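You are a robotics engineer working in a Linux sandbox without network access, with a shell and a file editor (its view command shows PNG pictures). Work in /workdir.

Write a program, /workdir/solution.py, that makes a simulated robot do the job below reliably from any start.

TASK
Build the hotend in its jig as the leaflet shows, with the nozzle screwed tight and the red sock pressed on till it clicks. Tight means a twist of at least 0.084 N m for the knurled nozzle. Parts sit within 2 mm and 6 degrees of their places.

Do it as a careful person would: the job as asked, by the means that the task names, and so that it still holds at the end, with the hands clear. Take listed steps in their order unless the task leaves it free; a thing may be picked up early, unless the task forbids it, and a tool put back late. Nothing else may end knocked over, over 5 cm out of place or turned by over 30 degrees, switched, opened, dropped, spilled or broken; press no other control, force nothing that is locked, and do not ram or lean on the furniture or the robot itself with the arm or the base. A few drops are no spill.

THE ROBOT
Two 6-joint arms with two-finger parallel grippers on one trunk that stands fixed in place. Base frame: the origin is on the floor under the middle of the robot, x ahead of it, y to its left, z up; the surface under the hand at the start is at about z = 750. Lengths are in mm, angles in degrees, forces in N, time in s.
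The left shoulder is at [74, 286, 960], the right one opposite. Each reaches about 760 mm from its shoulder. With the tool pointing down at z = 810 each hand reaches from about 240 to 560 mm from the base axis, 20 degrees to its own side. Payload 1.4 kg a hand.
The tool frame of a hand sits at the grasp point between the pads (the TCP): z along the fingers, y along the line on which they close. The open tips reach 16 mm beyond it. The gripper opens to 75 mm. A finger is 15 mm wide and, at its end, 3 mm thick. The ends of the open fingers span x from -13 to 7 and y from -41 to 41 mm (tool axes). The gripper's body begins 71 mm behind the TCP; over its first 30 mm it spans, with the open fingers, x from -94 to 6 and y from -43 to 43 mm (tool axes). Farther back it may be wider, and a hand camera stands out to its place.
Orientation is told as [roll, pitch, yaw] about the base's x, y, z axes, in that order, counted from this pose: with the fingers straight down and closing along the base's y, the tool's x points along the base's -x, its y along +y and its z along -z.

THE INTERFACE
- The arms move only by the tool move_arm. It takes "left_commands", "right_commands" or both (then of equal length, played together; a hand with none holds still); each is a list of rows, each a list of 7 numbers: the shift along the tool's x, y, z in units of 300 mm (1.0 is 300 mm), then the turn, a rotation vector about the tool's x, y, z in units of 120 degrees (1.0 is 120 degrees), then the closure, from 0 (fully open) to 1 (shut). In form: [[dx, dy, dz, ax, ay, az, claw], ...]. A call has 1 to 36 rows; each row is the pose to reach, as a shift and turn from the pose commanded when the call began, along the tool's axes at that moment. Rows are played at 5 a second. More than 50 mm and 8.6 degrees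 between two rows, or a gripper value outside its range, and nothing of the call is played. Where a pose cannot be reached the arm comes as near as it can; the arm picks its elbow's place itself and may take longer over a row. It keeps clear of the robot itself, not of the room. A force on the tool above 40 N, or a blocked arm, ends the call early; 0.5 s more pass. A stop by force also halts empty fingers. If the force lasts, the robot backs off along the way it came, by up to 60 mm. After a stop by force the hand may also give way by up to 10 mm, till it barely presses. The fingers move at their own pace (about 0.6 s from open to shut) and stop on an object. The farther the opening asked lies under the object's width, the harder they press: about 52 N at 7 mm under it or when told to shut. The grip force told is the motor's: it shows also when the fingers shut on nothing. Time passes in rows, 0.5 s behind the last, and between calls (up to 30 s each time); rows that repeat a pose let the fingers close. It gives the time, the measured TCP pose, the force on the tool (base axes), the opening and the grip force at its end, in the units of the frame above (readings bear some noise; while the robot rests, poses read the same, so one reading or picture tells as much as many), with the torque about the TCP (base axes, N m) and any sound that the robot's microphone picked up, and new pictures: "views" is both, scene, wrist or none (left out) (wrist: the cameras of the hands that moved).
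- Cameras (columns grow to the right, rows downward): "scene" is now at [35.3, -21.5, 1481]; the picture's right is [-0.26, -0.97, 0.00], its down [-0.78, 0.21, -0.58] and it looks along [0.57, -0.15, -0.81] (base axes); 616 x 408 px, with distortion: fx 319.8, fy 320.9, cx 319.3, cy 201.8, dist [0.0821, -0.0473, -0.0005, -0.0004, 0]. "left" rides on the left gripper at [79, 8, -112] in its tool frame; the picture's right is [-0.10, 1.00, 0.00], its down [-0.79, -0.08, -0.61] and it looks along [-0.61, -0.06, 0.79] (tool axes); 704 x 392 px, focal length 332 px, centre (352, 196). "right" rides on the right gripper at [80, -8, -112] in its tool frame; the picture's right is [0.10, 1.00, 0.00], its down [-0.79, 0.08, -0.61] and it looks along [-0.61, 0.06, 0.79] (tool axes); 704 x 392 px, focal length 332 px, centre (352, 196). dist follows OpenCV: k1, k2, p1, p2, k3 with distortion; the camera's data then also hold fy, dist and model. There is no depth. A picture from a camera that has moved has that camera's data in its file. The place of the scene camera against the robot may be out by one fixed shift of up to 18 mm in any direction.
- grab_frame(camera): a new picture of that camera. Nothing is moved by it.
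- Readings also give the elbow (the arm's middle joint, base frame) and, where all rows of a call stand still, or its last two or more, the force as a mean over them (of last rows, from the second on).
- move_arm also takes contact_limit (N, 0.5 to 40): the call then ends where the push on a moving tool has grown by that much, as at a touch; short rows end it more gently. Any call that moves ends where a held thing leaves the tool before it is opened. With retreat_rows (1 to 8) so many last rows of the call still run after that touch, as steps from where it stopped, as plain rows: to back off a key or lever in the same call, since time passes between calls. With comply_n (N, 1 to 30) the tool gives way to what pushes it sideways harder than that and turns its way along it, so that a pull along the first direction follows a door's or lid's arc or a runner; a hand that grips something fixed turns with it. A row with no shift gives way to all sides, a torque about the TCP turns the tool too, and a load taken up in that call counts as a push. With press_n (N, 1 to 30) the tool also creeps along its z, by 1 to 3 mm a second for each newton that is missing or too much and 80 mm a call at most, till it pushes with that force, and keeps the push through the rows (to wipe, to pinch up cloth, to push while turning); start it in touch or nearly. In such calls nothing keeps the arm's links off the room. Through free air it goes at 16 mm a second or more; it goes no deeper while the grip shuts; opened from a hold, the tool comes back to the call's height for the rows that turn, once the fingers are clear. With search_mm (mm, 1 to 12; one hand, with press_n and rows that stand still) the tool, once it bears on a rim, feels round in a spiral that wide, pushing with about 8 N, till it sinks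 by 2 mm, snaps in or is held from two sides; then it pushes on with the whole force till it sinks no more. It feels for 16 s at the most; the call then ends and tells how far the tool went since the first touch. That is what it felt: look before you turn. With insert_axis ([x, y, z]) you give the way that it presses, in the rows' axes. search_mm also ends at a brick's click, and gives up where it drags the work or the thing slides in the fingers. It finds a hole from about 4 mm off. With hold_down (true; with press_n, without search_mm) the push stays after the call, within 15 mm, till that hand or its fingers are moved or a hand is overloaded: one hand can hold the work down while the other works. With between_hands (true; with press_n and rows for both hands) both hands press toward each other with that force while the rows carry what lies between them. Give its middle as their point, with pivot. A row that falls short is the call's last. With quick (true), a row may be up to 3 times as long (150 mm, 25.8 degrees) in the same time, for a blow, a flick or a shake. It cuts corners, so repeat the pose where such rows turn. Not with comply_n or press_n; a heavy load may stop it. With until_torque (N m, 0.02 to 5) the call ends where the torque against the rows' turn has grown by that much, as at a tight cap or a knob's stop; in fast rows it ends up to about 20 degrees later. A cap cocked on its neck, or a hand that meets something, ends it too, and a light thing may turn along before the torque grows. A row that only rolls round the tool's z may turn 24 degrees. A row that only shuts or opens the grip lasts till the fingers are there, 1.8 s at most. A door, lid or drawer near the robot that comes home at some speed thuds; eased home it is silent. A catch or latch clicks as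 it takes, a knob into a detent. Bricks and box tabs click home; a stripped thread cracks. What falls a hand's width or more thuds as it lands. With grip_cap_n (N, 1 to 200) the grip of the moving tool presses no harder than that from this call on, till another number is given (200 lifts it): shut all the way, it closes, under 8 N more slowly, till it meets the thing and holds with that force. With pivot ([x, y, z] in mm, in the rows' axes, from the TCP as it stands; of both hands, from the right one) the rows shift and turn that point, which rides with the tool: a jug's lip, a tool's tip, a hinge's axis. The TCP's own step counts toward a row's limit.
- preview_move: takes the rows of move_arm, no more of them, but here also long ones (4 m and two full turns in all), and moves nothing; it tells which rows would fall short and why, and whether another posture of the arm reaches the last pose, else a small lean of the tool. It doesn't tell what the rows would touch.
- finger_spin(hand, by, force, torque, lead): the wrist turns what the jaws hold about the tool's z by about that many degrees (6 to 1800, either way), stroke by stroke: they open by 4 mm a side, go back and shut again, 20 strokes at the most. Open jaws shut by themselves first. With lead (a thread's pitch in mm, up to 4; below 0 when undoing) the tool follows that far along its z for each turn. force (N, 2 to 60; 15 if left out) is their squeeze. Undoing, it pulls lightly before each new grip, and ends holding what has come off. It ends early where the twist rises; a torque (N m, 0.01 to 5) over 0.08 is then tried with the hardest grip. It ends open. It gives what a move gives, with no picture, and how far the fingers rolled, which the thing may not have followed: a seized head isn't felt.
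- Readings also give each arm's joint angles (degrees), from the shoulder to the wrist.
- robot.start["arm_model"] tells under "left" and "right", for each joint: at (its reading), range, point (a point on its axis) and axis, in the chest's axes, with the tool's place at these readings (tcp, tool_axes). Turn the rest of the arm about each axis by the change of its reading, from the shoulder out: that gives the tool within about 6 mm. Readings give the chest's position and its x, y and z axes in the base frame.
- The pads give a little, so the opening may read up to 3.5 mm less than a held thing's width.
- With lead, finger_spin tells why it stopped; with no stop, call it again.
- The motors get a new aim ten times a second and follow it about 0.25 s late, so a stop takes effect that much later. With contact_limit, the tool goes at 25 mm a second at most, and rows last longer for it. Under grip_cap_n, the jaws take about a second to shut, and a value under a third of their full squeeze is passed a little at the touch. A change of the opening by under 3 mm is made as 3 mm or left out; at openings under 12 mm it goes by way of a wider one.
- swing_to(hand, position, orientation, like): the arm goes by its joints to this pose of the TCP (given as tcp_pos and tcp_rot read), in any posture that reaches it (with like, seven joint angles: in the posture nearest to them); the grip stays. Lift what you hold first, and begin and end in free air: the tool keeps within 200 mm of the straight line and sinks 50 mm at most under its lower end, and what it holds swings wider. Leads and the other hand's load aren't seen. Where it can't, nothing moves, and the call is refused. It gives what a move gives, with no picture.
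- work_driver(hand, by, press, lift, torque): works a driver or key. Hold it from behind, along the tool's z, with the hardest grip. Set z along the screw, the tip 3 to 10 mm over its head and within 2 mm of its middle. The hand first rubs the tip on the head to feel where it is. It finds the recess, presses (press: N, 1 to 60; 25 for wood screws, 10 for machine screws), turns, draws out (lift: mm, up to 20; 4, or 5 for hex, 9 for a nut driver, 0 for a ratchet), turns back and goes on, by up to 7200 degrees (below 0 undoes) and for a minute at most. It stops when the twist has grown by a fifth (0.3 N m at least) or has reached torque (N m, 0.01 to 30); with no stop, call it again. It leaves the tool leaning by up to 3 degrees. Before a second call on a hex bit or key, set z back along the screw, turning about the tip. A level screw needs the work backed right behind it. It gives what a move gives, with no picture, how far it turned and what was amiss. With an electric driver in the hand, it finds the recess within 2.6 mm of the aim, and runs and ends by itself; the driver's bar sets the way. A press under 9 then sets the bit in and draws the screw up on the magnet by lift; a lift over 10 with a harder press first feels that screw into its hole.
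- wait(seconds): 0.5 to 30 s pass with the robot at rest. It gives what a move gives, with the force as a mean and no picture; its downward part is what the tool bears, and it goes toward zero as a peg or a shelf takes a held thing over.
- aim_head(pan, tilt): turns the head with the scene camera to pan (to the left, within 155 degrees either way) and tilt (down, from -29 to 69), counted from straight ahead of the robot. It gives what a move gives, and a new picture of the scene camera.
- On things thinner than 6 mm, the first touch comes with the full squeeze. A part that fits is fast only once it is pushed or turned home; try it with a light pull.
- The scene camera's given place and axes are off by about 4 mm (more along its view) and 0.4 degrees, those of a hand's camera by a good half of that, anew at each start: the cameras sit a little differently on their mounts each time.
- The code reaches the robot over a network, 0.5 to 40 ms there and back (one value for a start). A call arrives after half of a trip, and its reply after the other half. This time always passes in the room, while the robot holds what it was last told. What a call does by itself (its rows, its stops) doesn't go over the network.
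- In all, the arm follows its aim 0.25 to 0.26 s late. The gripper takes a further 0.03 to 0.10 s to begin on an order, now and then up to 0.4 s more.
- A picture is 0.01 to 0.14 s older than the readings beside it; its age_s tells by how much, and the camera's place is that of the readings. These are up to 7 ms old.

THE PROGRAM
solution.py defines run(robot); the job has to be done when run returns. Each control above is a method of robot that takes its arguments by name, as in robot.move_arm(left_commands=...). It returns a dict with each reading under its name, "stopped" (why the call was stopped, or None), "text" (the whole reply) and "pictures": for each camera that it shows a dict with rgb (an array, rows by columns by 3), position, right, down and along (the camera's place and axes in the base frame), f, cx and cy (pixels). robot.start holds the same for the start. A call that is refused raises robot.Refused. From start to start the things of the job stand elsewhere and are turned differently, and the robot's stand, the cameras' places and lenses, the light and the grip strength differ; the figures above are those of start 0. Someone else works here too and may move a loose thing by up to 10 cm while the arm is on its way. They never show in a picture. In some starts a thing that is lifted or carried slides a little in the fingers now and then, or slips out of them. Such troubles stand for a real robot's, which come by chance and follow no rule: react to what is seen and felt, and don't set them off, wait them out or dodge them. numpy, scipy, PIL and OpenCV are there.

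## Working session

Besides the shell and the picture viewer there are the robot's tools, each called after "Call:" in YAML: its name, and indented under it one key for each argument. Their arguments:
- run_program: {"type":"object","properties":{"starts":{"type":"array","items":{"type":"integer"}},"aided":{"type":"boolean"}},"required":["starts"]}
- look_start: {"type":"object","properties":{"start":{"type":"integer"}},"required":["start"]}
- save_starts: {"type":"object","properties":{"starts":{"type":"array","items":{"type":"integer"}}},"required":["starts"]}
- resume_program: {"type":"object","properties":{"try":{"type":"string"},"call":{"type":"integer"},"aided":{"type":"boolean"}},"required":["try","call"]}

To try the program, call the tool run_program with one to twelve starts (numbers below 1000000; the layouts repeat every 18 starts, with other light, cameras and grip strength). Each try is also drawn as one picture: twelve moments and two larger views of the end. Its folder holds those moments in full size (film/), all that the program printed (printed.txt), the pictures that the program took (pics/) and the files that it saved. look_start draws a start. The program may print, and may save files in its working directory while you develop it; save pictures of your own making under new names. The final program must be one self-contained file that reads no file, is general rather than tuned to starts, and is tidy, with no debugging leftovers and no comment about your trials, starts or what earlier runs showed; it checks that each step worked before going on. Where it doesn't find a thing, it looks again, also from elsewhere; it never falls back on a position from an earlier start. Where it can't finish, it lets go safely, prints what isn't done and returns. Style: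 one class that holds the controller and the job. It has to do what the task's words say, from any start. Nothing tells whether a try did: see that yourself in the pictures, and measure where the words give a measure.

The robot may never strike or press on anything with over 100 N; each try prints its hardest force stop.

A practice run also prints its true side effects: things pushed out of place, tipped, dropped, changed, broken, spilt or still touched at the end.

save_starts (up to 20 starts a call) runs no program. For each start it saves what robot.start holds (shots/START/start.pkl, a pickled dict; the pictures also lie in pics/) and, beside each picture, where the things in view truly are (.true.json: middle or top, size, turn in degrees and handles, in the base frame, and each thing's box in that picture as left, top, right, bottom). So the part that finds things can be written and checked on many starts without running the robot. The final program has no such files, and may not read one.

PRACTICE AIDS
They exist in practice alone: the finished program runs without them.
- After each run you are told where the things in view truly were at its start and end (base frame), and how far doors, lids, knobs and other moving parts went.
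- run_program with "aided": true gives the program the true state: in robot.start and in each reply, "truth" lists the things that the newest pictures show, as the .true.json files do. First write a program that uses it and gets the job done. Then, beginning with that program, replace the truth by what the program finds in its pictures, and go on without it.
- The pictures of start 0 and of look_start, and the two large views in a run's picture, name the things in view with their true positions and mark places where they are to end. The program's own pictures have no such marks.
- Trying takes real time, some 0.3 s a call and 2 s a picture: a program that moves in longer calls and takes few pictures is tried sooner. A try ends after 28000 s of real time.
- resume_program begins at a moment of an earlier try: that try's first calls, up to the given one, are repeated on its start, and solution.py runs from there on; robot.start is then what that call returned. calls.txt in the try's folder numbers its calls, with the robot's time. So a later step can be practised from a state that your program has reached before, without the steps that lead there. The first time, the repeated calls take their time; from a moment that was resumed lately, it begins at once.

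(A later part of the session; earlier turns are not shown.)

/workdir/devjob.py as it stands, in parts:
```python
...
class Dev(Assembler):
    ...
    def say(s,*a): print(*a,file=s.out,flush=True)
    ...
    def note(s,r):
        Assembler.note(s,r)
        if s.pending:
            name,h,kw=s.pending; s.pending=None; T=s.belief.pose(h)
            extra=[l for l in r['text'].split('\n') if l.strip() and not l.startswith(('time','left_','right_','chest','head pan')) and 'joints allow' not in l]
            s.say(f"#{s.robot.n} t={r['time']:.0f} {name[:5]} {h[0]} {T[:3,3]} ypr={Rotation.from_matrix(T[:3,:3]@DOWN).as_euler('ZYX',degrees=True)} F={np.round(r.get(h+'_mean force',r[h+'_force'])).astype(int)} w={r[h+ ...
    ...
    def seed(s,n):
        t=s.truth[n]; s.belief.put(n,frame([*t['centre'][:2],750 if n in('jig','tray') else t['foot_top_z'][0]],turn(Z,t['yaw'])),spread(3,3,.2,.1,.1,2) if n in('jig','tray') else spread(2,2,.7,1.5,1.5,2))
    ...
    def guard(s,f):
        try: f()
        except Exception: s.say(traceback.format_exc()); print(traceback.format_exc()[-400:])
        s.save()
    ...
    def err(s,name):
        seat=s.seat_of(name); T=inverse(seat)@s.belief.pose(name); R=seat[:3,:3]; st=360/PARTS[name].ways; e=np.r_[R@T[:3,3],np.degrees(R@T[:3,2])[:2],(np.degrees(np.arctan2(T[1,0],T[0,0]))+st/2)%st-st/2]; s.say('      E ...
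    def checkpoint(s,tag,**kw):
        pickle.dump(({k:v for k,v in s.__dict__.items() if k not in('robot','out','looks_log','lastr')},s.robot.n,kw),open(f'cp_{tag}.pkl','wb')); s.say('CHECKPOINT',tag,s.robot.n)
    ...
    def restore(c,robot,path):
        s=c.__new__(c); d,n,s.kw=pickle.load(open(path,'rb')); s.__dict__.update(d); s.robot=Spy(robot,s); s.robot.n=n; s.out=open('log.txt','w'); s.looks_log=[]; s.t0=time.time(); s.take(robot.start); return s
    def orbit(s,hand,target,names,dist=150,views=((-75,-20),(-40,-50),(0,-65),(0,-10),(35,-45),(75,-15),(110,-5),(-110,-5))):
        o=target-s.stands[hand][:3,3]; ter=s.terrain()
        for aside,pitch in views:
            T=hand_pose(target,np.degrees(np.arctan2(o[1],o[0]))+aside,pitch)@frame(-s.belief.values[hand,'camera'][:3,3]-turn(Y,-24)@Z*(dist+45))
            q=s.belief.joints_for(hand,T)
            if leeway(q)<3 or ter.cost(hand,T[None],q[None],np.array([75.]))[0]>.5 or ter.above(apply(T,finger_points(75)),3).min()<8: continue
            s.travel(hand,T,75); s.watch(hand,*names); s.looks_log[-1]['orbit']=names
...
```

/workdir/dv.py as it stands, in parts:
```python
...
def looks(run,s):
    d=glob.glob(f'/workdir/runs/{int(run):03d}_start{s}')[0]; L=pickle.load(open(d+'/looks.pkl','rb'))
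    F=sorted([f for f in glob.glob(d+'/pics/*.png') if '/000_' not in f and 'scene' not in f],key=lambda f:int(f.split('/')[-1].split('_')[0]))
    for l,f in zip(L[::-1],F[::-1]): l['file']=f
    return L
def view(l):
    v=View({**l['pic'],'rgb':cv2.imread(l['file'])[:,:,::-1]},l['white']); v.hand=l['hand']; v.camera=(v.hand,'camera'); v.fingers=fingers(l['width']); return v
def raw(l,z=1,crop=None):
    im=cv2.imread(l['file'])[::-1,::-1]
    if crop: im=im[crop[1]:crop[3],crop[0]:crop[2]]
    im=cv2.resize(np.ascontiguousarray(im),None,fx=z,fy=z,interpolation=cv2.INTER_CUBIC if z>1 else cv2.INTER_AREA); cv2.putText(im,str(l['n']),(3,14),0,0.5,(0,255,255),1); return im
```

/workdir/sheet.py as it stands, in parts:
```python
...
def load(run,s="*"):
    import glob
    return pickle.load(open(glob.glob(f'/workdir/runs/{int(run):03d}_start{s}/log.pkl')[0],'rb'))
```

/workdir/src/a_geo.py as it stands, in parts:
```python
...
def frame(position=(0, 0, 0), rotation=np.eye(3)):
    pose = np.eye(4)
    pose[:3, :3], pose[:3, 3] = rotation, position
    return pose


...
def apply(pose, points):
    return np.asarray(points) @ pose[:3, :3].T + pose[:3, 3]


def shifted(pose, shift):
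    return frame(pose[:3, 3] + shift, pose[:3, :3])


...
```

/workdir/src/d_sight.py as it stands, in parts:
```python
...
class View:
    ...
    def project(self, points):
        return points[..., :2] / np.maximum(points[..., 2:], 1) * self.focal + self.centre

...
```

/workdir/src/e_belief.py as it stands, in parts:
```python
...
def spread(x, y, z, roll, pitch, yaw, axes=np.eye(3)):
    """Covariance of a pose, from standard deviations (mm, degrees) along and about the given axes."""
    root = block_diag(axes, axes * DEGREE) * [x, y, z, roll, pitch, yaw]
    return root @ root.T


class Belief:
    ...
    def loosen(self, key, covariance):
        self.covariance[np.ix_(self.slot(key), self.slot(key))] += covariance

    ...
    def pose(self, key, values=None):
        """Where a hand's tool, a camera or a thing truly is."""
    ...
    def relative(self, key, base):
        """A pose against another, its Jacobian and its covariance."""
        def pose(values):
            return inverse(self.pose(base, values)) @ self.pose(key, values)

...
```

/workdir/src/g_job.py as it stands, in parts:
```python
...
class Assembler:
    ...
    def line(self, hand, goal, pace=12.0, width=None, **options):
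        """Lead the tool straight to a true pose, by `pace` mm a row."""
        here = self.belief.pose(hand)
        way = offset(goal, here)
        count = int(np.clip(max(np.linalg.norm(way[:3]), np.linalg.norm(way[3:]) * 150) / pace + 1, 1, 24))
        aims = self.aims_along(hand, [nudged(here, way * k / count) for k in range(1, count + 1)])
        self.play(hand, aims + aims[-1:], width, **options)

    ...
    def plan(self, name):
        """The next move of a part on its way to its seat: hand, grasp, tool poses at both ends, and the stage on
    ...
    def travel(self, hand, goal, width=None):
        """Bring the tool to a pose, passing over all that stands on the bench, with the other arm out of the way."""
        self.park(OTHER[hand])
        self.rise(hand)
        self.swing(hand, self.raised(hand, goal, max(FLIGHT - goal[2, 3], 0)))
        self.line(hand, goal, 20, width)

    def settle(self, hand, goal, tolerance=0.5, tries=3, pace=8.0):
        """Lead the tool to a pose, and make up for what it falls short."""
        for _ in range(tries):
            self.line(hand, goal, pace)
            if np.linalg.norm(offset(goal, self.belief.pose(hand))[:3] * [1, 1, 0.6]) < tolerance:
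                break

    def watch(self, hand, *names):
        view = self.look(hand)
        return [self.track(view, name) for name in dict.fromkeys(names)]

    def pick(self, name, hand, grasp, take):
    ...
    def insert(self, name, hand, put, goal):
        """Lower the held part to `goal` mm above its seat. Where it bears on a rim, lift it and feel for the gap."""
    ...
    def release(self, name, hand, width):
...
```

```bash
cd /workdir; cat src/g_job.py
```

```text
from f_plan import *

FLIGHT = BENCH + 130
OTHER = {'left': 'right', 'right': 'left'}


class Trouble(Exception):
    """A step that did not work out."""


class Assembler:
    def __init__(self, robot):
        self.robot, start = robot, robot.start
        self.stands = {hand: frame(np.array(start['arm_model'][hand]['point'][0]) * [1, 1, 0] + start['chest position'])
                       for hand in SIDES}
        self.belief = Belief(self.stands)
        self.note(start)
        self.aim = dict(self.belief.joints)
        self.claw = dict.fromkeys(SIDES, 0.0)
        self.white, self.looks = {}, dict.fromkeys(SIDES, 0)
        for hand in SIDES:
            picture = start['pictures'][hand]
            axes = Rotation.from_matrix(np.array([picture[axis] for axis in ('right', 'down', 'along')]).T).as_matrix()
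            mount = inverse(self.reading(hand)) @ frame(picture['position'], axes)
            self.belief.put((hand, 'camera'), mount, spread(1.3, 1.3, 3.5, 0.2, 0.2, 0.2, mount[:3, :3]), hand)
            self.white[hand] = np.median(picture['rgb'][20:120].reshape(-1, 3), 0)

    # ---- Moving ----

    def reading(self, hand):
        turned = Rotation.from_euler('xyz', self.reply[hand + '_tcp_rot'], degrees=True).as_matrix()
        return frame(self.reply[hand + '_tcp_pos'], turned @ DOWN)

    def note(self, reply):
        self.reply = reply
        for hand in SIDES:
            self.belief.arm_read(hand, solve(hand, inverse(self.stands[hand]) @ self.reading(hand)))

    def width(self, hand):
        return self.reply[hand + '_width']

    def play(self, hand, aims, width=None, **options):
        """Send joint aims as rows, with more rows between those that lie far apart."""
        if width is not None:
            self.claw[hand] = float(np.clip(1 - width / OPENING, 0, 1))
        path = [self.aim[hand]]
        for aim in aims:
            step = offset(links(hand, aim)[0], links(hand, path[-1])[0])
            count = int(max(np.linalg.norm(step[:3]) / 30, np.linalg.norm(step[3:]) / (6.5 * DEGREE))) + 1
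            path += list(np.linspace(path[-1], aim, count + 1)[1:])
        start = inverse(links(hand, path[0])[0])
        steps = [start @ links(hand, aim)[0] for aim in path[1:]]
        rows = [[*map(float, np.r_[step[:3, 3] / 300, np.degrees(rotvec(step[:3, :3])) / 120]), self.claw[hand]] for step in steps]
        self.note(self.robot.move_arm(**{hand + '_commands': rows}, views='none', **options))
        self.aim[hand] = self.belief.joints[hand] if self.reply['stopped'] else path[-1]
        self.belief.flex[hand] = (self.belief.joints[hand] - self.aim[hand]) * FLEX

    def aims_along(self, hand, poses):
        """Joint aims that lead the tool through true poses, each joint led by its lag and slack."""
        joints, slack, aim = self.belief.joints[hand], self.belief.slack[hand], self.aim[hand]
        place, aims = joints + slack, []
        for pose in poses:
            wanted = self.belief.joints_for(hand, pose)
            way = wanted - place
            moves = np.abs(way) > 0.07 * DEGREE
            led = np.where(way > 0, np.maximum(wanted + SLACK + LAG_UP, aim + 0.7 * way),
                           np.minimum(wanted - SLACK - LAG_DOWN, aim + 0.7 * way))
            aim = np.clip(np.where(moves, led, aim), *JOINT_RANGE)
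            place = np.where(moves, wanted, place)
            aims.append(aim)
        return aims

    def line(self, hand, goal, pace=12.0, width=None, **options):
        """Lead the tool straight to a true pose, by `pace` mm a row."""
        here = self.belief.pose(hand)
        way = offset(goal, here)
        count = int(np.clip(max(np.linalg.norm(way[:3]), np.linalg.norm(way[3:]) * 150) / pace + 1, 1, 24))
        aims = self.aims_along(hand, [nudged(here, way * k / count) for k in range(1, count + 1)])
        self.play(hand, aims + aims[-1:], width, **options)

    def swing(self, hand, goal):
        """Go to a true pose by the joints, through free air."""
        aim = np.clip(self.belief.joints_for(hand, goal), *JOINT_RANGE)
        pose = self.stands[hand] @ links(hand, aim)[0]
        turned = Rotation.from_matrix(pose[:3, :3] @ DOWN).as_euler('xyz', degrees=True)
        self.note(self.robot.swing_to(hand=hand, position=pose[:3, 3].tolist(), orientation=turned.tolist(),
                                      like=np.insert(np.degrees(aim), 2, 0).tolist()))
        self.aim[hand] = aim

    def grip(self, hand, width, **options):
        self.play(hand, [self.aim[hand]] * 2, width, **options)

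    # ---- Seeing ----

    def look(self, hand):
        view = View(self.robot.grab_frame(camera=hand)['pictures'][hand], self.white[hand])
        view.hand, view.camera, view.fingers = hand, (hand, 'camera'), fingers(self.width(hand))
        return view

    def hiders(self, view, name):
        """The shapes, with their poses against the camera, that may hide a thing."""
        camera = inverse(self.belief.pose(view.camera))
        known = [(SHAPES[other], other) for other in SHAPES if other != name and other in self.belief.values]
        return [(shape, camera @ self.belief.pose(key)) for shape, key in [(view.fingers, view.hand), *known]]

    def track(self, view, name):
        """Look for a thing where it is expected and learn from what is seen. Gives the fit's score."""
        self.belief.loosen(name, spread(0.15, 0.15, 0, 0, 0, 0.15) if name in ('jig', 'tray') else spread(*[0.1] * 6))
        expected, _, covariance = self.belief.relative(name, view.camera)
        score, measured, evidence, share = match(view, SHAPES[name], expected, covariance, self.hiders(view, name))
        if score > 0.42:
            self.belief.learn(name, view.camera, measured, evidence)
        return score

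    def calibrate(self, hand):
        """Find where a hand's camera truly sits, from the fingers as it sees them at three openings."""
        views = []
        for width in (OPENING, 35, 0):
            self.grip(hand, width)
            views.append(self.look(hand))
        expected, _, covariance = self.belief.relative(hand, (hand, 'camera'))
        self.belief.learn(hand, (hand, 'camera'), *match_fingers(views, expected, covariance))

    def lookout(self, hand, target, distance=250.0, aside=0.0):
        """A tool pose from which the camera sees a point just short of the fingertips, or None."""
        outward = np.asarray(target) - self.stands[hand][:3, 3]
        for pitch in range(-15, -46, -5):
            pose = hand_pose(target, np.degrees(np.arctan2(outward[1], outward[0])) + aside, pitch)
            pose = pose @ frame(-self.belief.values[hand, 'camera'][:3, 3] - turn(Y, -24) @ Z * distance)
            if leeway(self.belief.joints_for(hand, pose)) > 3:
                return pose
        return None

    # ---- Planning ----

    def terrain(self, *without):
        return Terrain({name: self.belief.pose(name) for name in SHAPES if name in self.belief.values}, without)

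    def costs(self, terrain, hand, poses, widths):
        """The price of each tool pose, counting the reach to it and to a hover above it."""
        joints = self.belief.joints_for(hand, poses)
        hover = poses + np.outer([0, 0, 30, 0], [0, 0, 0, 1])
        room = np.minimum(leeway(joints), leeway(self.belief.joints_for(hand, hover)) + 1)
        costs, usable = np.full(len(poses), np.inf), (room > 1.5) & (poses[:, 2, 2] < -0.25)
        if usable.any():
            lean = np.degrees(np.arctan2(poses[usable, 2, 0], -poses[usable, 2, 2]))
            costs[usable] = (terrain.cost(hand, poses[usable], joints[usable], widths[usable]) + 5 / room[usable]
                             + ((lean + 10) / 40) ** 2 + (poses[usable, 2, 1] / 0.2) ** 2)
        return costs

    def options(self, terrain, name, grasps, pose, hands=SIDES):
        """For each hand and grasp, the lowest price of holding a part at a pose, and the tool pose that has it."""
        ways = np.array([pose @ upright(0 * Z, yaw) for yaw in np.arange(PARTS[name].ways) * 360 / PARTS[name].ways])
        poses = ways[None] @ np.array([grasp.pose for grasp in grasps])[:, None]
        widths = np.repeat([grasp.width + grasp.gap for grasp in grasps], len(ways))
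        costs = np.array([self.costs(terrain, hand, poses.reshape(-1, 4, 4), widths).reshape(poses.shape[:2]) for hand in hands])
        return costs.min(2), poses[np.arange(len(grasps)), costs.argmin(2)]

    def seat_of(self, name):
        return self.belief.pose(PARTS[name].support) @ frame(PARTS[name].seat)

    def stages(self, name, terrain):
        """Poses on the free bench before the tray in which a part can be put down, to be taken anew."""
        spots = lattice(np.arange(290, min(terrain.back - 170, 370), 30), np.arange(-120, 121, 40), [BENCH])
        ring = circle(1, 0)[None] * np.array([0, 15, 30, 45])[:, None, None]
        spots = np.array([spot for spot in spots if terrain.above(spot + ring, 3).min() > -1])
        spots = [spots[np.linalg.norm(spots[:, :2] - [330, y], axis=1).argmin()] for y in (-50, 50)]
        if name == 'nozzle':
            lying = frame(Z * 6.3, turn(Y, 82.5)) @ frame(-Z * 32)
            return [upright(spot, yaw) @ lying for spot in spots for yaw in range(0, 360, 20)]
        return [upright(spot, yaw) for spot in spots for yaw in range(0, max(360 // PARTS[name].ways, 15), 15)]

    def plan(self, name):
        """The next move of a part on its way to its seat: hand, grasp, tool poses at both ends, and the stage on
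        which it is put down (None for the seat)."""
        grasps, terrain = grasps_of(name), self.terrain(name)
        own = np.array([grasp.cost for grasp in grasps]) + 3
        start, takes = self.options(terrain, name, grasps, self.belief.pose(name))
        places = [shifted(self.seat_of(name), Z * PARTS[name].short)]
        costs, puts = self.options(terrain, name, grasps, places[0])
        costs, puts, rest = costs[None], puts[None], np.zeros(1)
        if (start + own + costs).min() > 7:
            places += self.stages(name, terrain)
            costs, puts = (np.array(each) for each in zip(*[self.options(terrain, name, grasps, place) for place in places]))
            hops = np.array([(costs + own + each).min((1, 2)) for each in costs])
            rest = np.r_[0, (hops + np.r_[0, hops[1:, 0]]).min(1)[1:]]
        total = start + own + costs + rest[:, None, None]
        place, side, k = np.unravel_index(total.argmin(), total.shape)
        if not total.min() < 40:
            raise Trouble(f'no grasp of the {name} is in reach')
        self.total = total.min(), start[side, k], costs[place, side, k], rest[place]
        return list(SIDES)[side], grasps[k], takes[side, k], puts[place, side, k], places[place] if place else None

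    # ---- Handling ----

    def raised(self, hand, pose, height):
        """A pose lifted by so much and, where that is high, drawn back a little to stay in reach."""
        inward = unit((self.stands[hand] - pose)[:3, 3] * [1, 1, 0])
        return shifted(pose, Z * height + inward * 0.35 * max(height - 30, 0))

    def rise(self, hand):
        here = self.belief.pose(hand)
        if here[2, 3] < FLIGHT - 10:
            self.line(hand, self.raised(hand, here, FLIGHT - here[2, 3]), 25)

    def park(self, hand):
        rest = hand_pose([240, -SIDES[hand] * 420, 960], -SIDES[hand] * 33)
        if np.linalg.norm(offset(rest, self.belief.pose(hand))[:3]) > 40:
            self.rise(hand)
            self.swing(hand, rest)

    def travel(self, hand, goal, width=None):
        """Bring the tool to a pose, passing over all that stands on the bench, with the other arm out of the way."""
        self.park(OTHER[hand])
        self.rise(hand)
        self.swing(hand, self.raised(hand, goal, max(FLIGHT - goal[2, 3], 0)))
        self.line(hand, goal, 20, width)

    def settle(self, hand, goal, tolerance=0.5, tries=3, pace=8.0):
        """Lead the tool to a pose, and make up for what it falls short."""
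        for _ in range(tries):
            self.line(hand, goal, pace)
            if np.linalg.norm(offset(goal, self.belief.pose(hand))[:3] * [1, 1, 0.6]) < tolerance:
                break

    def watch(self, hand, *names):
        view = self.look(hand)
        return [self.track(view, name) for name in dict.fromkeys(names)]

    def pick(self, name, hand, grasp, take):
        hold = inverse(self.belief.pose(name)) @ take
        self.travel(hand, self.raised(hand, take, 55), grasp.width + grasp.gap)
        self.watch(hand, 'tray', name)
        self.settle(hand, shifted(self.belief.pose(name) @ hold, Z * 18), 1.0, 2)
        self.watch(hand, name)
        self.settle(hand, self.belief.pose(name) @ hold, 0.8)
        self.grip(hand, 0, grip_cap_n=PARTS[name].squeeze)
        reached = inverse(self.belief.pose(name) @ hold) @ self.belief.pose(hand)
        slip = frame(reached[:3, 3] * [1, 0, 1], turn(Y, np.degrees(rotvec(reached[:3, :3])[1])))
        self.belief.put(name, inverse(hold @ slip), spread(1.2, 0.3, 1.2, 0.7, 2.5, 0.7), hand)
        self.line(hand, shifted(self.belief.pose(hand), Z * 30), 6)
        self.watch(hand, name)

    def tool_for(self, name, hand, place, near):
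        """The tool pose that has the held part at a place, the way round that comes nearest to a given pose."""
        ways = PARTS[name].ways
        poses = [place @ upright(0 * Z, yaw) @ inverse(self.belief.values[name]) for yaw in np.arange(ways) * 360 / ways]
        return max(poses, key=lambda pose: np.trace(pose[:3, :3].T @ near[:3, :3]))

    def height(self, name):
        """How far a part is above its seat."""
        return (inverse(self.seat_of(name)) @ self.belief.pose(name))[2, 3]

    def relax(self, hand):
        """Bring the aim to where the arm is, so that it presses on nothing."""
        self.play(hand, [self.belief.joints[hand]] * 2)

    def insert(self, name, hand, put, goal):
        """Lower the held part to `goal` mm above its seat. Where it bears on a rim, lift it and feel for the gap."""
        part = PARTS[name]

        def at(height, ahead=0.0, aside=0.0):
            pose = self.tool_for(name, hand, shifted(self.seat_of(name), Z * height), put)
            outward = unit((pose - self.stands[hand])[:3, 3] * [1, 1, 0])
            return shifted(pose, outward * ahead + np.cross(Z, outward) * aside)

        self.travel(hand, at(part.entry + 30))
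        self.watch(hand, name, 'jig', part.support)
        self.settle(hand, at(part.entry + 5), 1.0)
        self.watch(hand, name, 'jig', part.support)
        self.settle(hand, at(part.entry + 3), 0.8)
        level, misses = part.entry, 0
        while misses < 15:
            low = max(level - 6, goal - 4)
            if misses:
                path = [at(level + 2), at(level + 2.5, 0.7), at(level + 1, 0.7), at(level - 1, 0.7), at(level - 3, 0.7)]
                path += [at(level - 4, 0.7 - 0.25 * k, 1.6 * np.sin(k * np.pi / 3)) for k in range(1, 10)] + [at(low)]
            else:
                path = [at(height) for height in np.linspace(self.height(name), low, 5)[1:]]
            aims = self.aims_along(hand, path)
            self.play(hand, aims + aims[-1:])
            self.err(name)
            if misses % 3 == 1 or self.height(name) < goal + 1.2:
                self.belief.loosen(name, spread(0.4, 0.05, 0.4, 0.2, 1.5, 0.2))
                self.watch(hand, name, 'jig', part.support)
                self.err(name)
            if self.height(name) < goal + (1.2 if misses < 3 else 2.8):
                return
            misses = 0 if self.height(name) < level - 2.2 else misses + 1
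            level = level if misses else self.height(name)
        raise Trouble(f'the {name} does not go in')

    def release(self, name, hand, width):
        self.relax(hand)
        self.grip(hand, width)
        support = PARTS[name].support
        placed = inverse(self.belief.pose(support)) @ self.belief.pose(name)
        yaw = np.degrees(np.arctan2(placed[1, 0], placed[0, 0]))
        step = 360 / PARTS[name].ways
        self.belief.put(name, upright(PARTS[name].seat, round(yaw / step) * step), spread(0.4, 0.4, 2, 1, 1, 1), support)
        self.line(hand, shifted(self.belief.pose(hand), Z * 25), 6)
```

```bash
cd /workdir; cat devjob.py solution.py dv.py lg.py bun.py
```

```text
"dev subclass: logging, truth"
import sys; sys.path.insert(0,'/workdir/src')
from g_job import *
import pickle,copy,time,traceback
np.set_printoptions(precision=1,suppress=True,linewidth=200)
NAMES={'hotend jig':'jig','hotend tray':'tray','finned cooler':'cooler','fan shroud':'shroud','small fan':'fan','insulator ring':'ring','heater core':'core','knurled nozzle':'nozzle','silicone sock':'sock'}
def d6(v): return np.r_[v[:3],np.degrees(v[3:])]
class Spy:
    def __init__(s,robot,job):
        s.r,s.job,s.n=robot,job,0; s.start=robot.start; s.Refused=robot.Refused
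    def __getattr__(s,name):
        def call(**kw):
            s.n+=1; r=getattr(s.r,name)(**kw); s.job.called(name,kw,r); return r
        return call
class Dev(Assembler):
    def __init__(s,robot):
        s.out=open('log.txt','w'); s.looks_log=[]; s.truth={}; s.t0=time.time(); s.pending=None
        s.take(robot.start); Assembler.__init__(s,Spy(robot,s))
    def say(s,*a): print(*a,file=s.out,flush=True)
    def take(s,r):
        for t in r.get('truth',[]):
            if t['name'] in NAMES: s.truth[NAMES[t['name']]]=t
    def called(s,name,kw,r):
        s.take(r); s.lastr=r
        hand=kw.get('hand') or ('left' if 'left_commands' in kw else 'right' if 'right_commands' in kw else None)
        if hand and 'time' in r: s.pending=(name,hand,{k:v for k,v in kw.items() if k not in('hand','views','position','orientation','like') and 'commands' not in k})
    def note(s,r):
        Assembler.note(s,r)
        if s.pending:
            name,h,kw=s.pending; s.pending=None; T=s.belief.pose(h)
            extra=[l for l in r['text'].split('\n') if l.strip() and not l.startswith(('time','left_','right_','chest','head pan')) and 'joints allow' not in l]
            s.say(f"#{s.robot.n} t={r['time']:.0f} {name[:5]} {h[0]} {T[:3,3]} ypr={Rotation.from_matrix(T[:3,:3]@DOWN).as_euler('ZYX',degrees=True)} F={np.round(r.get(h+'_mean force',r[h+'_force'])).astype(int)} w={r[h+'_width']} g={r[h+'_finger_force']:.0f}",kw or '',r['stopped'] or '',*extra)
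    def look(s,hand):
        v=Assembler.look(s,hand); v.n=s.robot.n; p={k:x for k,x in s.lastr['pictures'][hand].items() if k!='rgb'}
        s.looks_log.append(dict(n=v.n,hand=hand,pic=p,white=s.white[hand],width=s.width(hand),belief=copy.deepcopy(s.belief),truth=dict(s.truth),seen=[NAMES.get(t['name']) for t in s.lastr.get('truth',[])],fits=[]))
        return v
    def track(s,view,name,*a,**k):
        before=s.belief.pose(name); sc=Assembler.track(s,view,name,*a,**k); T=s.belief.pose(name)
        if sc:
            s.looks_log[-1]['fits'].append((name,sc,s.belief.relative(name,view.camera)[0]))
            t=s.truth.get(name); c=apply(T,Z*SHAPES[name].corners[:,2].max()/2) if t else 0
            if name not in SIDES: s.say(f'   #{view.n} {name} {sc:.2f} moved {d6(offset(T,before))}',f"vs truth {c-t['centre']} yaw {np.degrees(np.arctan2(T[1,0],T[0,0])):.1f}/{t['yaw']} tilt {np.degrees(np.arccos(min(1,T[2,2]))):.1f}/{t['tilt']}" if t else '')
        return sc
    def seed(s,n):
        t=s.truth[n]; s.belief.put(n,frame([*t['centre'][:2],750 if n in('jig','tray') else t['foot_top_z'][0]],turn(Z,t['yaw'])),spread(3,3,.2,.1,.1,2) if n in('jig','tray') else spread(2,2,.7,1.5,1.5,2))
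    def save(s):
        pickle.dump(s.looks_log,open('looks.pkl','wb')); print('calls',s.robot.n,'looks',len(s.looks_log),'real %.0f cpu %.0f'%(time.time()-s.t0,time.process_time()))
    def guard(s,f):
        try: f()
        except Exception: s.say(traceback.format_exc()); print(traceback.format_exc()[-400:])
        s.save()
    def seed_all(s):
        for h in SIDES: s.park(h); s.calibrate(h)
        for h,spots in(('left',[('tray',[-110,0,0],0),('tray',[0,0,0],15)]),('right',[('tray',[100,0,0],0),('jig',[0,0,20],0)])):
            for k,(n,p,a) in enumerate(spots):
                if n not in s.truth: continue
                t=s.truth[n]; P=apply(upright([*t['centre'][:2],755],t['yaw']),p); T=s.lookout(h,P,230,a)
                if T is None: continue
                s.travel(h,T,[0,30][k]); v=s.look(h)
                for n in SHAPES:
                    if n in s.truth and n not in s.belief.values and s.truth[n]['tilt']<5: s.seed(n)
                for n in SHAPES:
                    if n in s.belief.values: s.track(v,n)
    def err(s,name):
        seat=s.seat_of(name); T=inverse(seat)@s.belief.pose(name); R=seat[:3,:3]; st=360/PARTS[name].ways; e=np.r_[R@T[:3,3],np.degrees(R@T[:3,2])[:2],(np.degrees(np.arctan2(T[1,0],T[0,0]))+st/2)%st-st/2]; s.say('      ERR',name,e); return e
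    def checkpoint(s,tag,**kw):
        pickle.dump(({k:v for k,v in s.__dict__.items() if k not in('robot','out','looks_log','lastr')},s.robot.n,kw),open(f'cp_{tag}.pkl','wb')); s.say('CHECKPOINT',tag,s.robot.n)
    @classmethod
    def restore(c,robot,path):
        s=c.__new__(c); d,n,s.kw=pickle.load(open(path,'rb')); s.__dict__.update(d); s.robot=Spy(robot,s); s.robot.n=n; s.out=open('log.txt','w'); s.looks_log=[]; s.t0=time.time(); s.take(robot.start); return s
    def orbit(s,hand,target,names,dist=150,views=((-75,-20),(-40,-50),(0,-65),(0,-10),(35,-45),(75,-15),(110,-5),(-110,-5))):
        o=target-s.stands[hand][:3,3]; ter=s.terrain()
        for aside,pitch in views:
            T=hand_pose(target,np.degrees(np.arctan2(o[1],o[0]))+aside,pitch)@frame(-s.belief.values[hand,'camera'][:3,3]-turn(Y,-24)@Z*(dist+45))
            q=s.belief.joints_for(hand,T)
            if leeway(q)<3 or ter.cost(hand,T[None],q[None],np.array([75.]))[0]>.5 or ter.above(apply(T,finger_points(75)),3).min()<8: continue
            s.travel(hand,T,75); s.watch(hand,*names); s.looks_log[-1]['orbit']=names
    @classmethod
    def from_look(c,robot,run,cp,n):
        "resume right after picture call n of a run, with the aim set to the measured pose"
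        s=c.restore(robot,f'/workdir/runs/{run}/cp_{cp}.pkl'); l=[l for l in pickle.load(open(f'/workdir/runs/{run}/looks.pkl','rb')) if l['n']==n][0]
        s.belief=l['belief']; s.robot.n=n; s.lookrec=l; return s
import sys; sys.path.insert(0,'/workdir')
from devjob import *
def run(robot):
    j=Dev(robot)
    def main():
        j.seed_all(); done=['jig']
        for name in ('cooler','shroud','fan','ring','core','nozzle'):
            j.checkpoint(name)
            hand,grasp,take,put,stage=j.plan(name); j.say('PLAN',name,hand,np.array(j.total),grasp.width,grasp.gap,stage is not None)
            if stage is not None: break
            j.pick(name,hand,grasp,take)
            j.insert(name,hand,put,PARTS[name].short)
            j.checkpoint(name+'_in',hand=hand,grasp=grasp,put=put)
            j.release(name,hand,grasp.width+10); j.watch(hand,name,'jig'); j.err(name); done.append(name); j.say('TRUTH',j.truth[name]['centre'],j.truth[name]['foot_top_z'])
            if name in('cooler','fan','core','nozzle'): j.orbit('right',apply(j.belief.pose('jig'),[0,5,50]),list(done),160,((-75,-20),(-30,-55),(0,-10),(35,-45),(90,-10)))
        j.checkpoint('end')
    j.guard(main)
"dev helpers"
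import sys; sys.path.insert(0,'/workdir/src')
from e_belief import *; from sheet import load,sheet,get
import pickle,time
np.set_printoptions(precision=2,suppress=True,linewidth=200)
NAMES={'hotend jig':'jig','hotend tray':'tray','finned cooler':'cooler','fan shroud':'shroud','small fan':'fan','insulator ring':'ring','heater core':'core','knurled nozzle':'nozzle','silicone sock':'sock'}
def toolpose(r,h): return frame(r[h+'_tcp_pos'],Rotation.from_euler('xyz',r[h+'_tcp_rot'],degrees=True).as_matrix()@DOWN)
def campose(p): return frame(p['position'],Rotation.from_matrix(np.array([p['right'],p['down'],p['along']]).T).as_matrix())
def d6(v): return np.r_[v[:3],np.degrees(v[3:])]
def draw(view,items,z=3,pad=12,others=(),gamma=0.8,text=''):
    U=[view.trace(view.outline(sh,T,[o for o in items if o[0] is not sh]+list(others),500),T)[1] for sh,T in items]
    A=np.concatenate(U)
    if not len(A): A=np.array([[300,150],[400,250]])
    lo=np.maximum(A.min(0)-pad,0).astype(int); hi=(A.max(0)+pad).astype(int)
    if z>20: z=min(6,z/(hi-lo).max())
    im=cv2.resize((255*(view.rgb[lo[1]:hi[1],lo[0]:hi[0],::-1]/255.)**gamma).astype(np.uint8),None,fx=z,fy=z,interpolation=cv2.INTER_CUBIC)
    for u,c in zip(U,[(0,255,255),(255,0,255),(0,255,0),(255,255,0),(0,128,255)]*3):
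        for p in (u-lo+0.5)*z-0.5: cv2.circle(im,(int(p[0]*8),int(p[1]*8)),5,c,-1,cv2.LINE_AA,3)
    im=np.ascontiguousarray(im[::-1,::-1]); cv2.putText(im,text,(2,12),0,0.45,(0,0,255),1,cv2.LINE_AA)
    return im
import glob
def looks(run,s):
    d=glob.glob(f'/workdir/runs/{int(run):03d}_start{s}')[0]; L=pickle.load(open(d+'/looks.pkl','rb'))
    F=sorted([f for f in glob.glob(d+'/pics/*.png') if '/000_' not in f and 'scene' not in f],key=lambda f:int(f.split('/')[-1].split('_')[0]))
    for l,f in zip(L[::-1],F[::-1]): l['file']=f
    return L
def view(l):
    v=View({**l['pic'],'rgb':cv2.imread(l['file'])[:,:,::-1]},l['white']); v.hand=l['hand']; v.camera=(v.hand,'camera'); v.fingers=fingers(l['width']); return v
def raw(l,z=1,crop=None):
    im=cv2.imread(l['file'])[::-1,::-1]
    if crop: im=im[crop[1]:crop[3],crop[0]:crop[2]]
    im=cv2.resize(np.ascontiguousarray(im),None,fx=z,fy=z,interpolation=cv2.INTER_CUBIC if z>1 else cv2.INTER_AREA); cv2.putText(im,str(l['n']),(3,14),0,0.5,(0,255,255),1); return im
"brief log: python lg.py run start [from to]"
import sys,re
f=f'/workdir/runs/{int(sys.argv[1]):03d}_start{sys.argv[2]}/log.txt'; L=open(f).read().split('\n')
if len(sys.argv)>3:
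    a,b=int(sys.argv[3]),int(sys.argv[4]); n=0
    for l in L:
        m=re.match(r'\s*#(\d+)',l); n=int(m.group(1)) if m else n
        if a<=n<=b: print(re.sub(r' +',' ',l).replace('[ ','[')[:200])
else:
    out=''; n=0
    for l in L:
        m=re.match(r'\s*#(\d+)',l); n=int(m.group(1)) if m else n
        if 'ERR' in l: out+=' %d:'%n+','.join(l.split('[')[1].strip(' ]').split()[:3])
        elif not m and l.strip() and 'CHECKP' not in l: out+='\n#%d '%n+re.sub(r' +',' ',l)[:200]
        elif m and l.startswith('#') and re.search(r'g=\d+\s+(\{.*?\})?\s*[a-zA-Z]',l): out+='\n'+l.split()[0]+' '+re.sub(r'.*g=\d+\s+(\{.*?\})?\s*','',l)[:150]+'\n'
    print(out)
"bundle fit of shape parameters. groups: dict(pose=, prior=(T,cov)|None, obs=[(view, make(par)->Shape, others(par,T)->list, keep(outline)->mask|None)])"
from dv import *
def locate(sh,P):
    a,b=sh.edges[:,0],sh.edges[:,1]; d=b-a; t=np.clip(((P[:,None]-a)*d).sum(2)/(d*d).sum(1),0,1); k=np.linalg.norm(a+t[...,None]*d-P[:,None],axis=2).argmin(1); return k,t[np.arange(len(P)),k]
def at(sh,k,t): return sh.edges[k,0]+(sh.edges[k,1]-sh.edges[k,0])*t[:,None]
def bundle(groups,par,free,spreads=(1.5,1,1,.7,.7,.6),count=400,damp=3):
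    par=dict(par); m=len(free)
    for sig in spreads:
        A=np.zeros((m,m)); b=np.zeros(m); cache={}; keep=[]; mets=[]
        for g in groups:
            items=[]; T=g['pose']
            for v,make,others,sel in g['obs']:
                if make not in cache: cache[make]=(make(par),[make({**par,k:par[k]+.01}) for k in free])
                sh,D=cache[make]; o=v.outline(sh,T,others(par,T) if others else [],count)
                if sel: k=sel(o); o=(o[0][k],o[1][k],o[2][k],o[3])
                if len(o[0])>5: items.append((v,sh,D,o))
            if not items: continue
            T0,C=g.get('prior') or (T,spread(30,30,30,10,10,10)); W0=np.linalg.inv(C)
            for it in range(3):
                Js,rs,ws,Ks=[],[],[],[]
                for v,sh,D,o in items:
                    seen,px,ac=v.trace(o,T); r,cl=v.nearest_edges(px,ac,sig); sl=np.c_[ac,-(ac*seen[:,:2]/seen[:,2:]).sum(1)]*v.focal/seen[:,2:]
                    Js.append(np.c_[sl,np.cross(seen-T[:3,3],sl)]); rs.append(r); ws.append(cl/(1+(r/(.8*sig))**2)**2)
                    if it==2:
                        k,t=locate(sh,o[0]); Ks.append(np.array([(sl*((at(d,k,t)-o[0])@T[:3,:3].T)).sum(1)/.01 if len(d.edges)==len(sh.edges) else 0*r for d in D]).reshape(m,len(r)).T); mets.append(np.mean(cl*np.exp(-.5*(r/.6)**2)))
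                J,r,w=np.concatenate(Js),np.concatenate(rs),np.concatenate(ws); H=J.T@(J*w[:,None])+W0; gp=J.T@(w*r)+W0@offset(T0,T)
                if it<2: T=nudged(T,np.linalg.solve(H,gp))
            K=np.concatenate(Ks); B=J.T@(K*w[:,None]); A+=K.T@(K*w[:,None])-B.T@np.linalg.solve(H,B); b+=K.T@(w*r)-B.T@np.linalg.solve(H,gp); keep.append((g,T,H,gp,B))
        x=np.linalg.solve(A+np.eye(m)*damp,b)
        for k,d in zip(free,x): par[k]+=d
        for g,T,H,gp,B in keep: g['pose']=nudged(T,np.linalg.solve(H,gp-B@x))
    print('met %.3f'%np.mean(mets),",".join("%s=%.2f"%(k,par[k]) for k in free),"| weak:",[k for k,s in zip(free,np.sqrt(np.diag(np.linalg.inv(A+np.eye(m)*0.01)))) if s>0.2])
    return par
```

```bash
cd /workdir; python3 lg.py 19 0 | tail -30; ls runs/019_start0 | head -30; cat shots/0/pics/*scene.true.json | python3 -c "
import json,sys
d=json.load(sys.stdin)
for t in (d if isinstance(d,list) else d.get('things',d)): print(t)
"
```

```text
#30 PLAN cooler right [3.3 0.1 0.1 0. ] 28 12 False 55:-1.7,0.2,5.1 56:-1.6,-0.8,-0.8 57:-0.4,-0.4,-0.2 61:-0.4,-0.2,-1.6
#61 TRUTH [525.0, -347.0, 790.0] [766.0, 814.0]
#80 PLAN shroud right [3.5 0.3 0.2 0. ] 37 12 False 102:-1.2,-0.6,27.3 103:-1.1,-0.2,21.9 104:-1.1,-0.1,16.2 105:-0.9,0.,11.1 106:-0.9,-0.2,5.1 107:-0.9,-0.3,0.4 108:-0.1,0.,0.6 112:-0.2,-0.,0.7
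#112 TRUTH [518.0, -348.0, 795.0] [781.0, 808.0]
#112 PLAN fan right [3.5 0.3 0.2 0. ] 30 12 False 137:-1.4,-1.,19.9 138:-0.8,1.2,14.3 139:-0.4,-0.3,8.5 140:-0.1,0.,8.3 144:0.,-0.2,-0.6
#144 TRUTH [505.0, -350.0, 799.0] [784.0, 814.0]
#163 PLAN ring right [4.1 0.5 0.1 0. ] 18 12 False 185:-0.3,0.5,2.5 186:1.4,-0.8,1.3 187:1.3,-0.4,1.3 188:1.8,-1.5,2.2 189:2.9,-1.4,2.6 193:-0.1,0.1,0.5
#193 TRUTH [524.0, -347.0, 815.0] [810.0, 820.0]
#193 Traceback (most recent call last):
#193  File "/workdir/devjob.py", line 49, in guard
#193  try: f()
#193  ~^^
#193  File "solution.py", line 9, in main
#193  hand,grasp,take,put,stage=j.plan(name); j.say('PLAN',name,hand,np.array(j.total),grasp.width,grasp.gap,stage is not None)
#193  ~~~~~~^^^^^^
#193  File "/workdir/src/g_job.py", line 178, in plan
#193  start, takes = self.options(terrain, name, grasps, self.belief.pose(name))
#193  ~~~~~~~~~~~~~~~~^^^^^^
#193  File "/workdir/src/e_belief.py", line 69, in pose
#193  return self.pose(self.parents[key], values) @ values[key]
#193  ~~~~~~~~~~~~^^^^^
#193 KeyError: 'core'
calls.txt
cp_cooler.pkl
cp_cooler_in.pkl
cp_core.pkl
cp_fan.pkl
cp_fan_in.pkl
cp_ring.pkl
cp_ring_in.pkl
cp_shroud.pkl
cp_shroud_in.pkl
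film
film.png
log.txt
looks.pkl
pics
printed.txt
solution.py
{'name': 'hotend jig', 'centre': [517.0, -348.0, 772.0], 'size': [90.0, 70.0, 45.0], 'yaw': -83.0, 'tilt': 0, 'foot_top_z': [750.0, 795.0], 'box': [366, 171, 407, 204]}
{'name': 'finned cooler', 'centre': [503.0, -191.0, 778.0], 'size': [36.0, 30.0, 48.0], 'yaw': -74.0, 'tilt': 0, 'foot_top_z': [754.0, 802.0], 'box': [326, 191, 342, 209]}
{'name': 'fan shroud', 'centre': [535.0, -112.0, 767.0], 'size': [37.0, 42.0, 27.0], 'yaw': -86.0, 'tilt': 0, 'foot_top_z': [754.0, 781.0], 'box': [294, 189, 311, 210]}
{'name': 'small fan', 'centre': [531.0, -55.0, 769.0], 'size': [30.0, 10.0, 30.0], 'yaw': -86.0, 'tilt': 1, 'foot_top_z': [754.0, 784.0], 'box': [276, 199, 288, 209]}
{'name': 'insulator ring', 'centre': [512.0, -6.0, 759.0], 'size': [18.0, 18.0, 10.0], 'yaw': -86.0, 'tilt': 0, 'foot_top_z': [754.0, 764.0], 'box': [262, 212, 270, 220]}
{'name': 'heater core', 'centre': [564.0, 15.0, 762.0], 'size': [20.0, 20.0, 16.0], 'yaw': 80.0, 'tilt': 5, 'foot_top_z': [753.0, 771.0], 'box': [251, 197, 258, 205]}
{'name': 'knurled nozzle', 'centre': [506.0, 57.0, 776.0], 'size': [13.0, 13.0, 44.0], 'yaw': -86.0, 'tilt': 0, 'foot_top_z': [754.0, 798.0]}
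{'name': 'silicone sock', 'centre': [538.0, 87.0, 765.0], 'size': [26.0, 26.0, 22.0], 'yaw': -86.0, 'tilt': 0, 'foot_top_z': [754.0, 776.0]}
{'name': 'battery cell', 'centre': [510.0, 190.0, 759.0], 'size': [65.0, 18.0, 17.0], 'yaw': 0.0, 'tilt': 0, 'foot_top_z': [750.0, 767.0]}
{'name': 'hotend tray', 'centre': [531.0, -50.0, 763.0], 'size': [320.0, 96.0, 26.0], 'yaw': -86.0, 'tilt': 0, 'foot_top_z': [750.0, 776.0], 'box': [238, 180, 341, 235]}
{'name': 'battery cell', 'centre': [520.0, 225.0, 759.0], 'size': [65.0, 18.0, 17.0], 'yaw': 0.0, 'tilt': 0, 'foot_top_z': [750.0, 767.0]}
{'name': 'test fan', 'centre': [619.0, 140.0, 792.0], 'moves': 'turns', 'axis': [-1.0, 0.0, 0.0], 'pivot': [627.0, 140.0, 792.0], 'now': 0.0, 'shut_open': [0.0, 360.0]}
{'name': 'leaflet', 'centre': [676.0, -315.0, 919.0], 'size': [420.0, 143.0, 338.0], 'yaw': -90.0, 'tilt': 0, 'foot_top_z': [750.0, 1088.0], 'box': [272, 16, 444, 170]}
{'name': 'pasted board', 'centre': [525.0, 300.0, 756.0], 'size': [70.0, 50.0, 12.0], 'yaw': -86.0, 'tilt': 0, 'foot_top_z': [750.0, 762.0], 'box': [127, 228, 159, 253]}
```

View /workdir/start0/pics/000_scene.png

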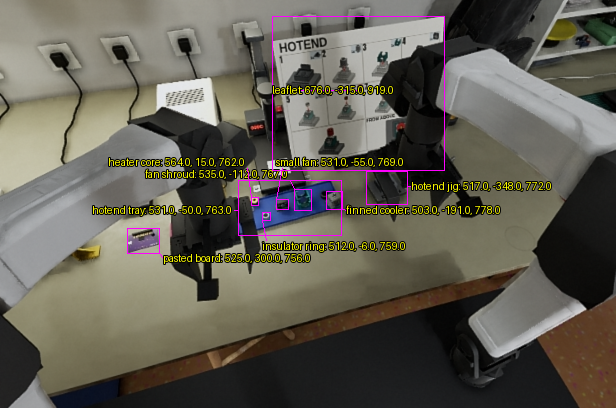

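```bash
cd /workdir; python3 - <<'E'
import re
s=open('src/g_job.py').read()
a=s.index("        support = PARTS[name].support\n        placed"); b=s.index("        self.line(hand, shifted(self.belief.pose(hand), Z * 25), 6)")
s=s[:a]+"        self.belief.put(name, frame(PARTS[name].seat), spread(0.4, 0.4, 2, 1, 1, 1), PARTS[name].support)\n"+s[b:]
open('src/g_job.py','w').write(s)
s=open('devjob.py').read()
s=s.replace("else spread(2,2,.7,1.5,1.5,2))","else spread(2,2,.7,1.5+t['tilt']*.7,1.5+t['tilt']*.7,2))").replace("s.truth[n]['tilt']<5","s.truth[n]['tilt']<30")
open('devjob.py','w').write(s)
E
cat > solution.py <<'E'
import sys; sys.path.insert(0,'/workdir')
from devjob import *
def run(robot):
    j=Dev.restore(robot,'/workdir/runs/019_start0/cp_core.pkl')
    def main():
        done=['jig','cooler','shroud','fan','ring']; j.seed('core')
        for name in ('core','nozzle'):
            j.checkpoint(name)
            hand,grasp,take,put,stage=j.plan(name); j.say('PLAN',name,hand,np.array(j.total),grasp.width,grasp.gap,stage is not None)
            if stage is not None: break
            j.pick(name,hand,grasp,take)
            j.checkpoint(name+'_up',hand=hand,grasp=grasp,put=put)
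            j.insert(name,hand,put,PARTS[name].short)
            j.checkpoint(name+'_in',hand=hand,grasp=grasp,put=put)
            j.release(name,hand,grasp.width+10); j.watch(hand,name,'jig'); j.err(name); done.append(name); j.say('TRUTH',j.truth[name]['centre'],j.truth[name]['foot_top_z'])
            j.orbit('right',apply(j.belief.pose('jig'),[0,5,65]),list(done),150,((-75,-20),(-30,-55),(35,-45),(90,-10)))
        j.checkpoint('end')
    j.guard(main)
E
tail -3 runs/019_start0/calls.txt
```

```text
191 232.2 s move_arm
192 233.9 s move_arm
193 233.9 s grab_frame
```

Call:
resume_program:
  try: "019_start0"
  call: 193
  aided: true

```text
start 0: the program ran to its end; ended at 343 s after 87 calls; force stops 0; side effects: none; picture: runs/020_start0/film.png
truly, at the start (base frame, mm): hotend jig middle [517.0, -348.0, 772.0], turned -83.0 degrees; finned cooler middle [503.0, -191.0, 778.0], turned -74.0 degrees; fan shroud middle [535.0, -112.0, 767.0], turned -86.0 degrees; small fan middle [531.0, -55.0, 769.0], turned -86.0 degrees; insulator ring middle [512.0, -6.0, 759.0], turned -86.0 degrees; heater core middle [564.0, 15.0, 762.0], turned 80.0 degrees; knurled nozzle middle [506.0, 57.0, 776.0], turned -86.0 degrees; silicone sock middle [538.0, 87.0, 765.0], turned -86.0 degrees; battery cell middle [510.0, 190.0, 759.0], turned 0.0 degrees; hotend tray middle [531.0, -50.0, 763.0], turned -86.0 degrees; battery cell middle [520.0, 225.0, 759.0], turned 0.0 degrees; test fan middle [619.0, 140.0, 792.0], turned to 0.0 degrees (shut 0.0, open 360.0); leaflet middle [676.0, -315.0, 919.0], turned -90.0 degrees; pasted board middle [525.0, 300.0, 756.0], turned -86.0 degrees
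truly, at the end (base frame, mm): hotend jig middle [517.0, -348.0, 772.0], turned -83.0 degrees; finned cooler middle [525.0, -347.0, 790.0], turned -83.0 degrees; fan shroud middle [518.0, -348.0, 795.0], turned -83.0 degrees; small fan middle [506.0, -350.0, 799.0], turned -83.0 degrees; insulator ring middle [524.0, -347.0, 815.0], turned -114.0 degrees; heater core middle [524.0, -347.0, 824.0], turned 69.0 degrees; knurled nozzle middle [525.0, -347.0, 830.0], turned -135.0 degrees; silicone sock middle [532.0, 57.0, 765.0], turned -89.0 degrees; leaflet middle [676.0, -315.0, 919.0], turned -90.0 degrees; soldering iron cord middle [606.0, -478.0, 756.0]; soldering iron middle [625.0, -540.0, 789.0], turned -90.0 degrees; iron rest middle [600.0, -540.0, 774.0], turned -90.0 degrees; rough bracket middle [520.0, 420.0, 771.0], turned -90.0 degrees; hotend tray middle [529.0, -49.0, 763.0], turned -87.0 degrees; reflow hot plate start button middle [552.0, 475.0, 778.0], slid to -0.0 (shut 0.0, open 3.0); pasted board middle [525.0, 300.0, 756.0], turned -86.0 degrees
truly, parts that move: test fan turns from 0 (shut) to 360 (open) degrees: 0 at the start, 0 to 0 on the way, 0 at the end; reflow hot plate start button slides from 0 (shut) to 3 (open) mm: -0 at the start, -0 to -0 on the way, -0 at the end; cell charger test button slides from 0 (shut) to 3 (open) mm: -0 at the start, -0 to -0 on the way, -0 at the end; bench power supply output button slides from 0 (shut) to 3 (open) mm: -0 at the start, -0 to -0 on the way, -0 at the end; bench power supply volts dial turns from 0 (shut) to 180 (open) degrees: 0 at the start, 0 to 0 on the way, 0 at the end; bench power supply power switch turns from -7 (shut) to 7 (open) degrees: -7 at the start, -7 to -7 on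 the way, -7 at the end; insert press knob slides from 0 (shut) to 75 (open) mm: -0 at the start, -0 to -0 on the way, -0 at the end; heat insert press power switch turns from -7 (shut) to 7 (open) degrees: -7 at the start, -7 to -7 on the way, -7 at the end
calls 280 looks 22 real 333 cpu 33
```

```bash
cd /workdir; python3 lg.py 20 0; python3 - <<'E'
from dv import *
L=looks(20,0); print([(l['n'],l['hand'][0],'o' if 'orbit' in l else '') for l in L])
S=[l for l in L if 'orbit' in l][-4:]
ims=[]
for l in S:
    v=view(l); b=l['belief']; c=v.project(apply(b.relative('core',v.camera)[0],[0,0,0])); c=(v.size-1-c).astype(int)
    x0,y0=max(c[0]-90,0),max(c[1]-90,0); ims.append(raw(l,2.5,(x0,y0,x0+180,y0+190)))
cv2.imwrite('v/a.png',np.hstack([cv2.resize(i,(400,422)) for i in ims]))
E
```

```text
#0 PLAN core right [4.2 0.8 0.4 0. ] 20 12 False 217:0.9,0.4,2.6 218:0.3,-0.8,-0.2 219:0.8,-0.3,0.3 223:-0.1,0.3,1.9
#223 TRUTH [525.0, -347.0, 824.0] [816.0, 832.0]
#238 PLAN nozzle right [3.6 0.3 0.3 0. ] 12.6 12 False 259:-1.9,0.3,23.3 260:-1.6,-1.1,17.1 261:-1.8,-0.2,11. 262:-1.8,-0.1,10.8 266:-0.1,-0.,4.6
#266 TRUTH [525.0, -347.0, 830.0] [808.0, 852.0]
[(197, 'r', ''), (200, 'r', ''), (206, 'r', ''), (210, 'r', ''), (213, 'r', ''), (219, 'r', ''), (223, 'r', ''), (227, 'r', 'o'), (230, 'r', 'o'), (234, 'r', 'o'), (238, 'r', 'o'), (241, 'r', ''), (244, 'r', ''), (250, 'r', ''), (254, 'r', ''), (257, 'r', ''), (262, 'r', ''), (266, 'r', ''), (269, 'r', 'o'), (272, 'r', 'o'), (276, 'r', 'o'), (280, 'r', 'o')]
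```

View /workdir/v/a.png

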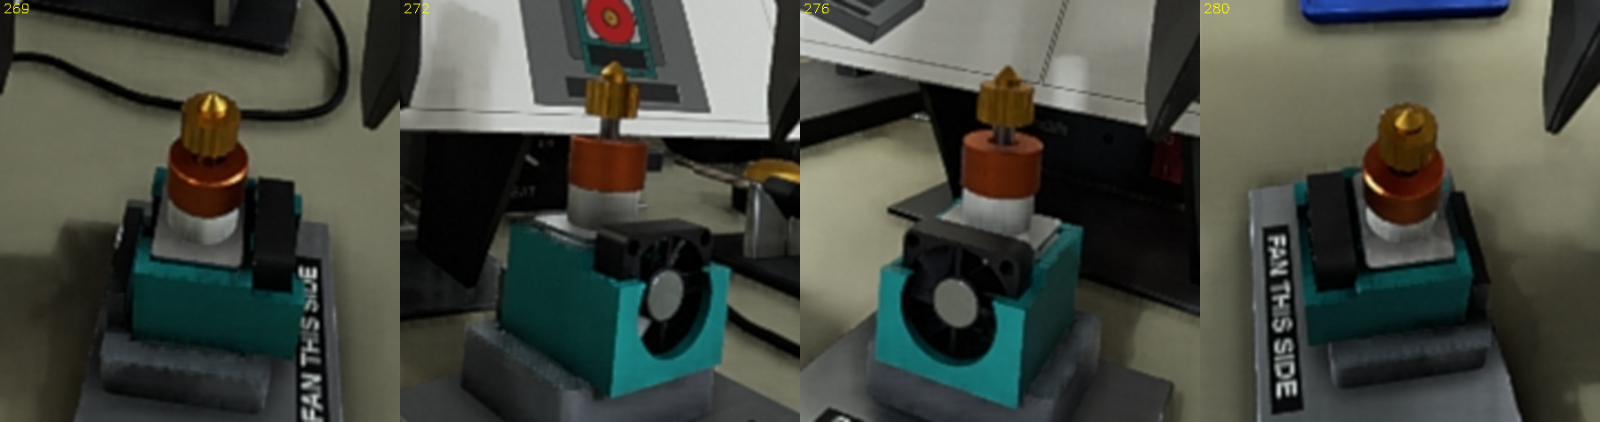

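```bash
cd /workdir; cat > solution.py <<'E'
import sys; sys.path.insert(0,'/workdir')
from devjob import *
def run(robot):
    j=Dev.restore(robot,'/workdir/runs/020_start0/cp_end.pkl')
    def main():
        h='right'; name='nozzle'
        def at(up): return hand_pose(apply(j.belief.pose(name),[0,0,34.5+up]),-10,0)@frame([1,0,3.5-16])
        j.travel(h,at(35),24); j.watch(h,name,'core','jig'); j.settle(h,at(0),0.8); j.watch(h,name,'core','jig'); j.err(name)
        j.checkpoint('spin')
        for by,kw in((360,{}),(720,{}),(1800,dict(torque=0.1))):
            r=j.robot.finger_spin(hand=h,by=by,force=15,lead=1.0,**kw); j.note(r); j.say('TEXT',r['text'],list(r))
            j.belief.loosen(name,spread(.1,.1,2,.1,.1,.1)); j.watch(h,name,'core','jig'); j.err(name); j.say('TRUTH',j.truth[name],j.truth['jig'])
    j.guard(main)
E
```

```text
(no output)
```

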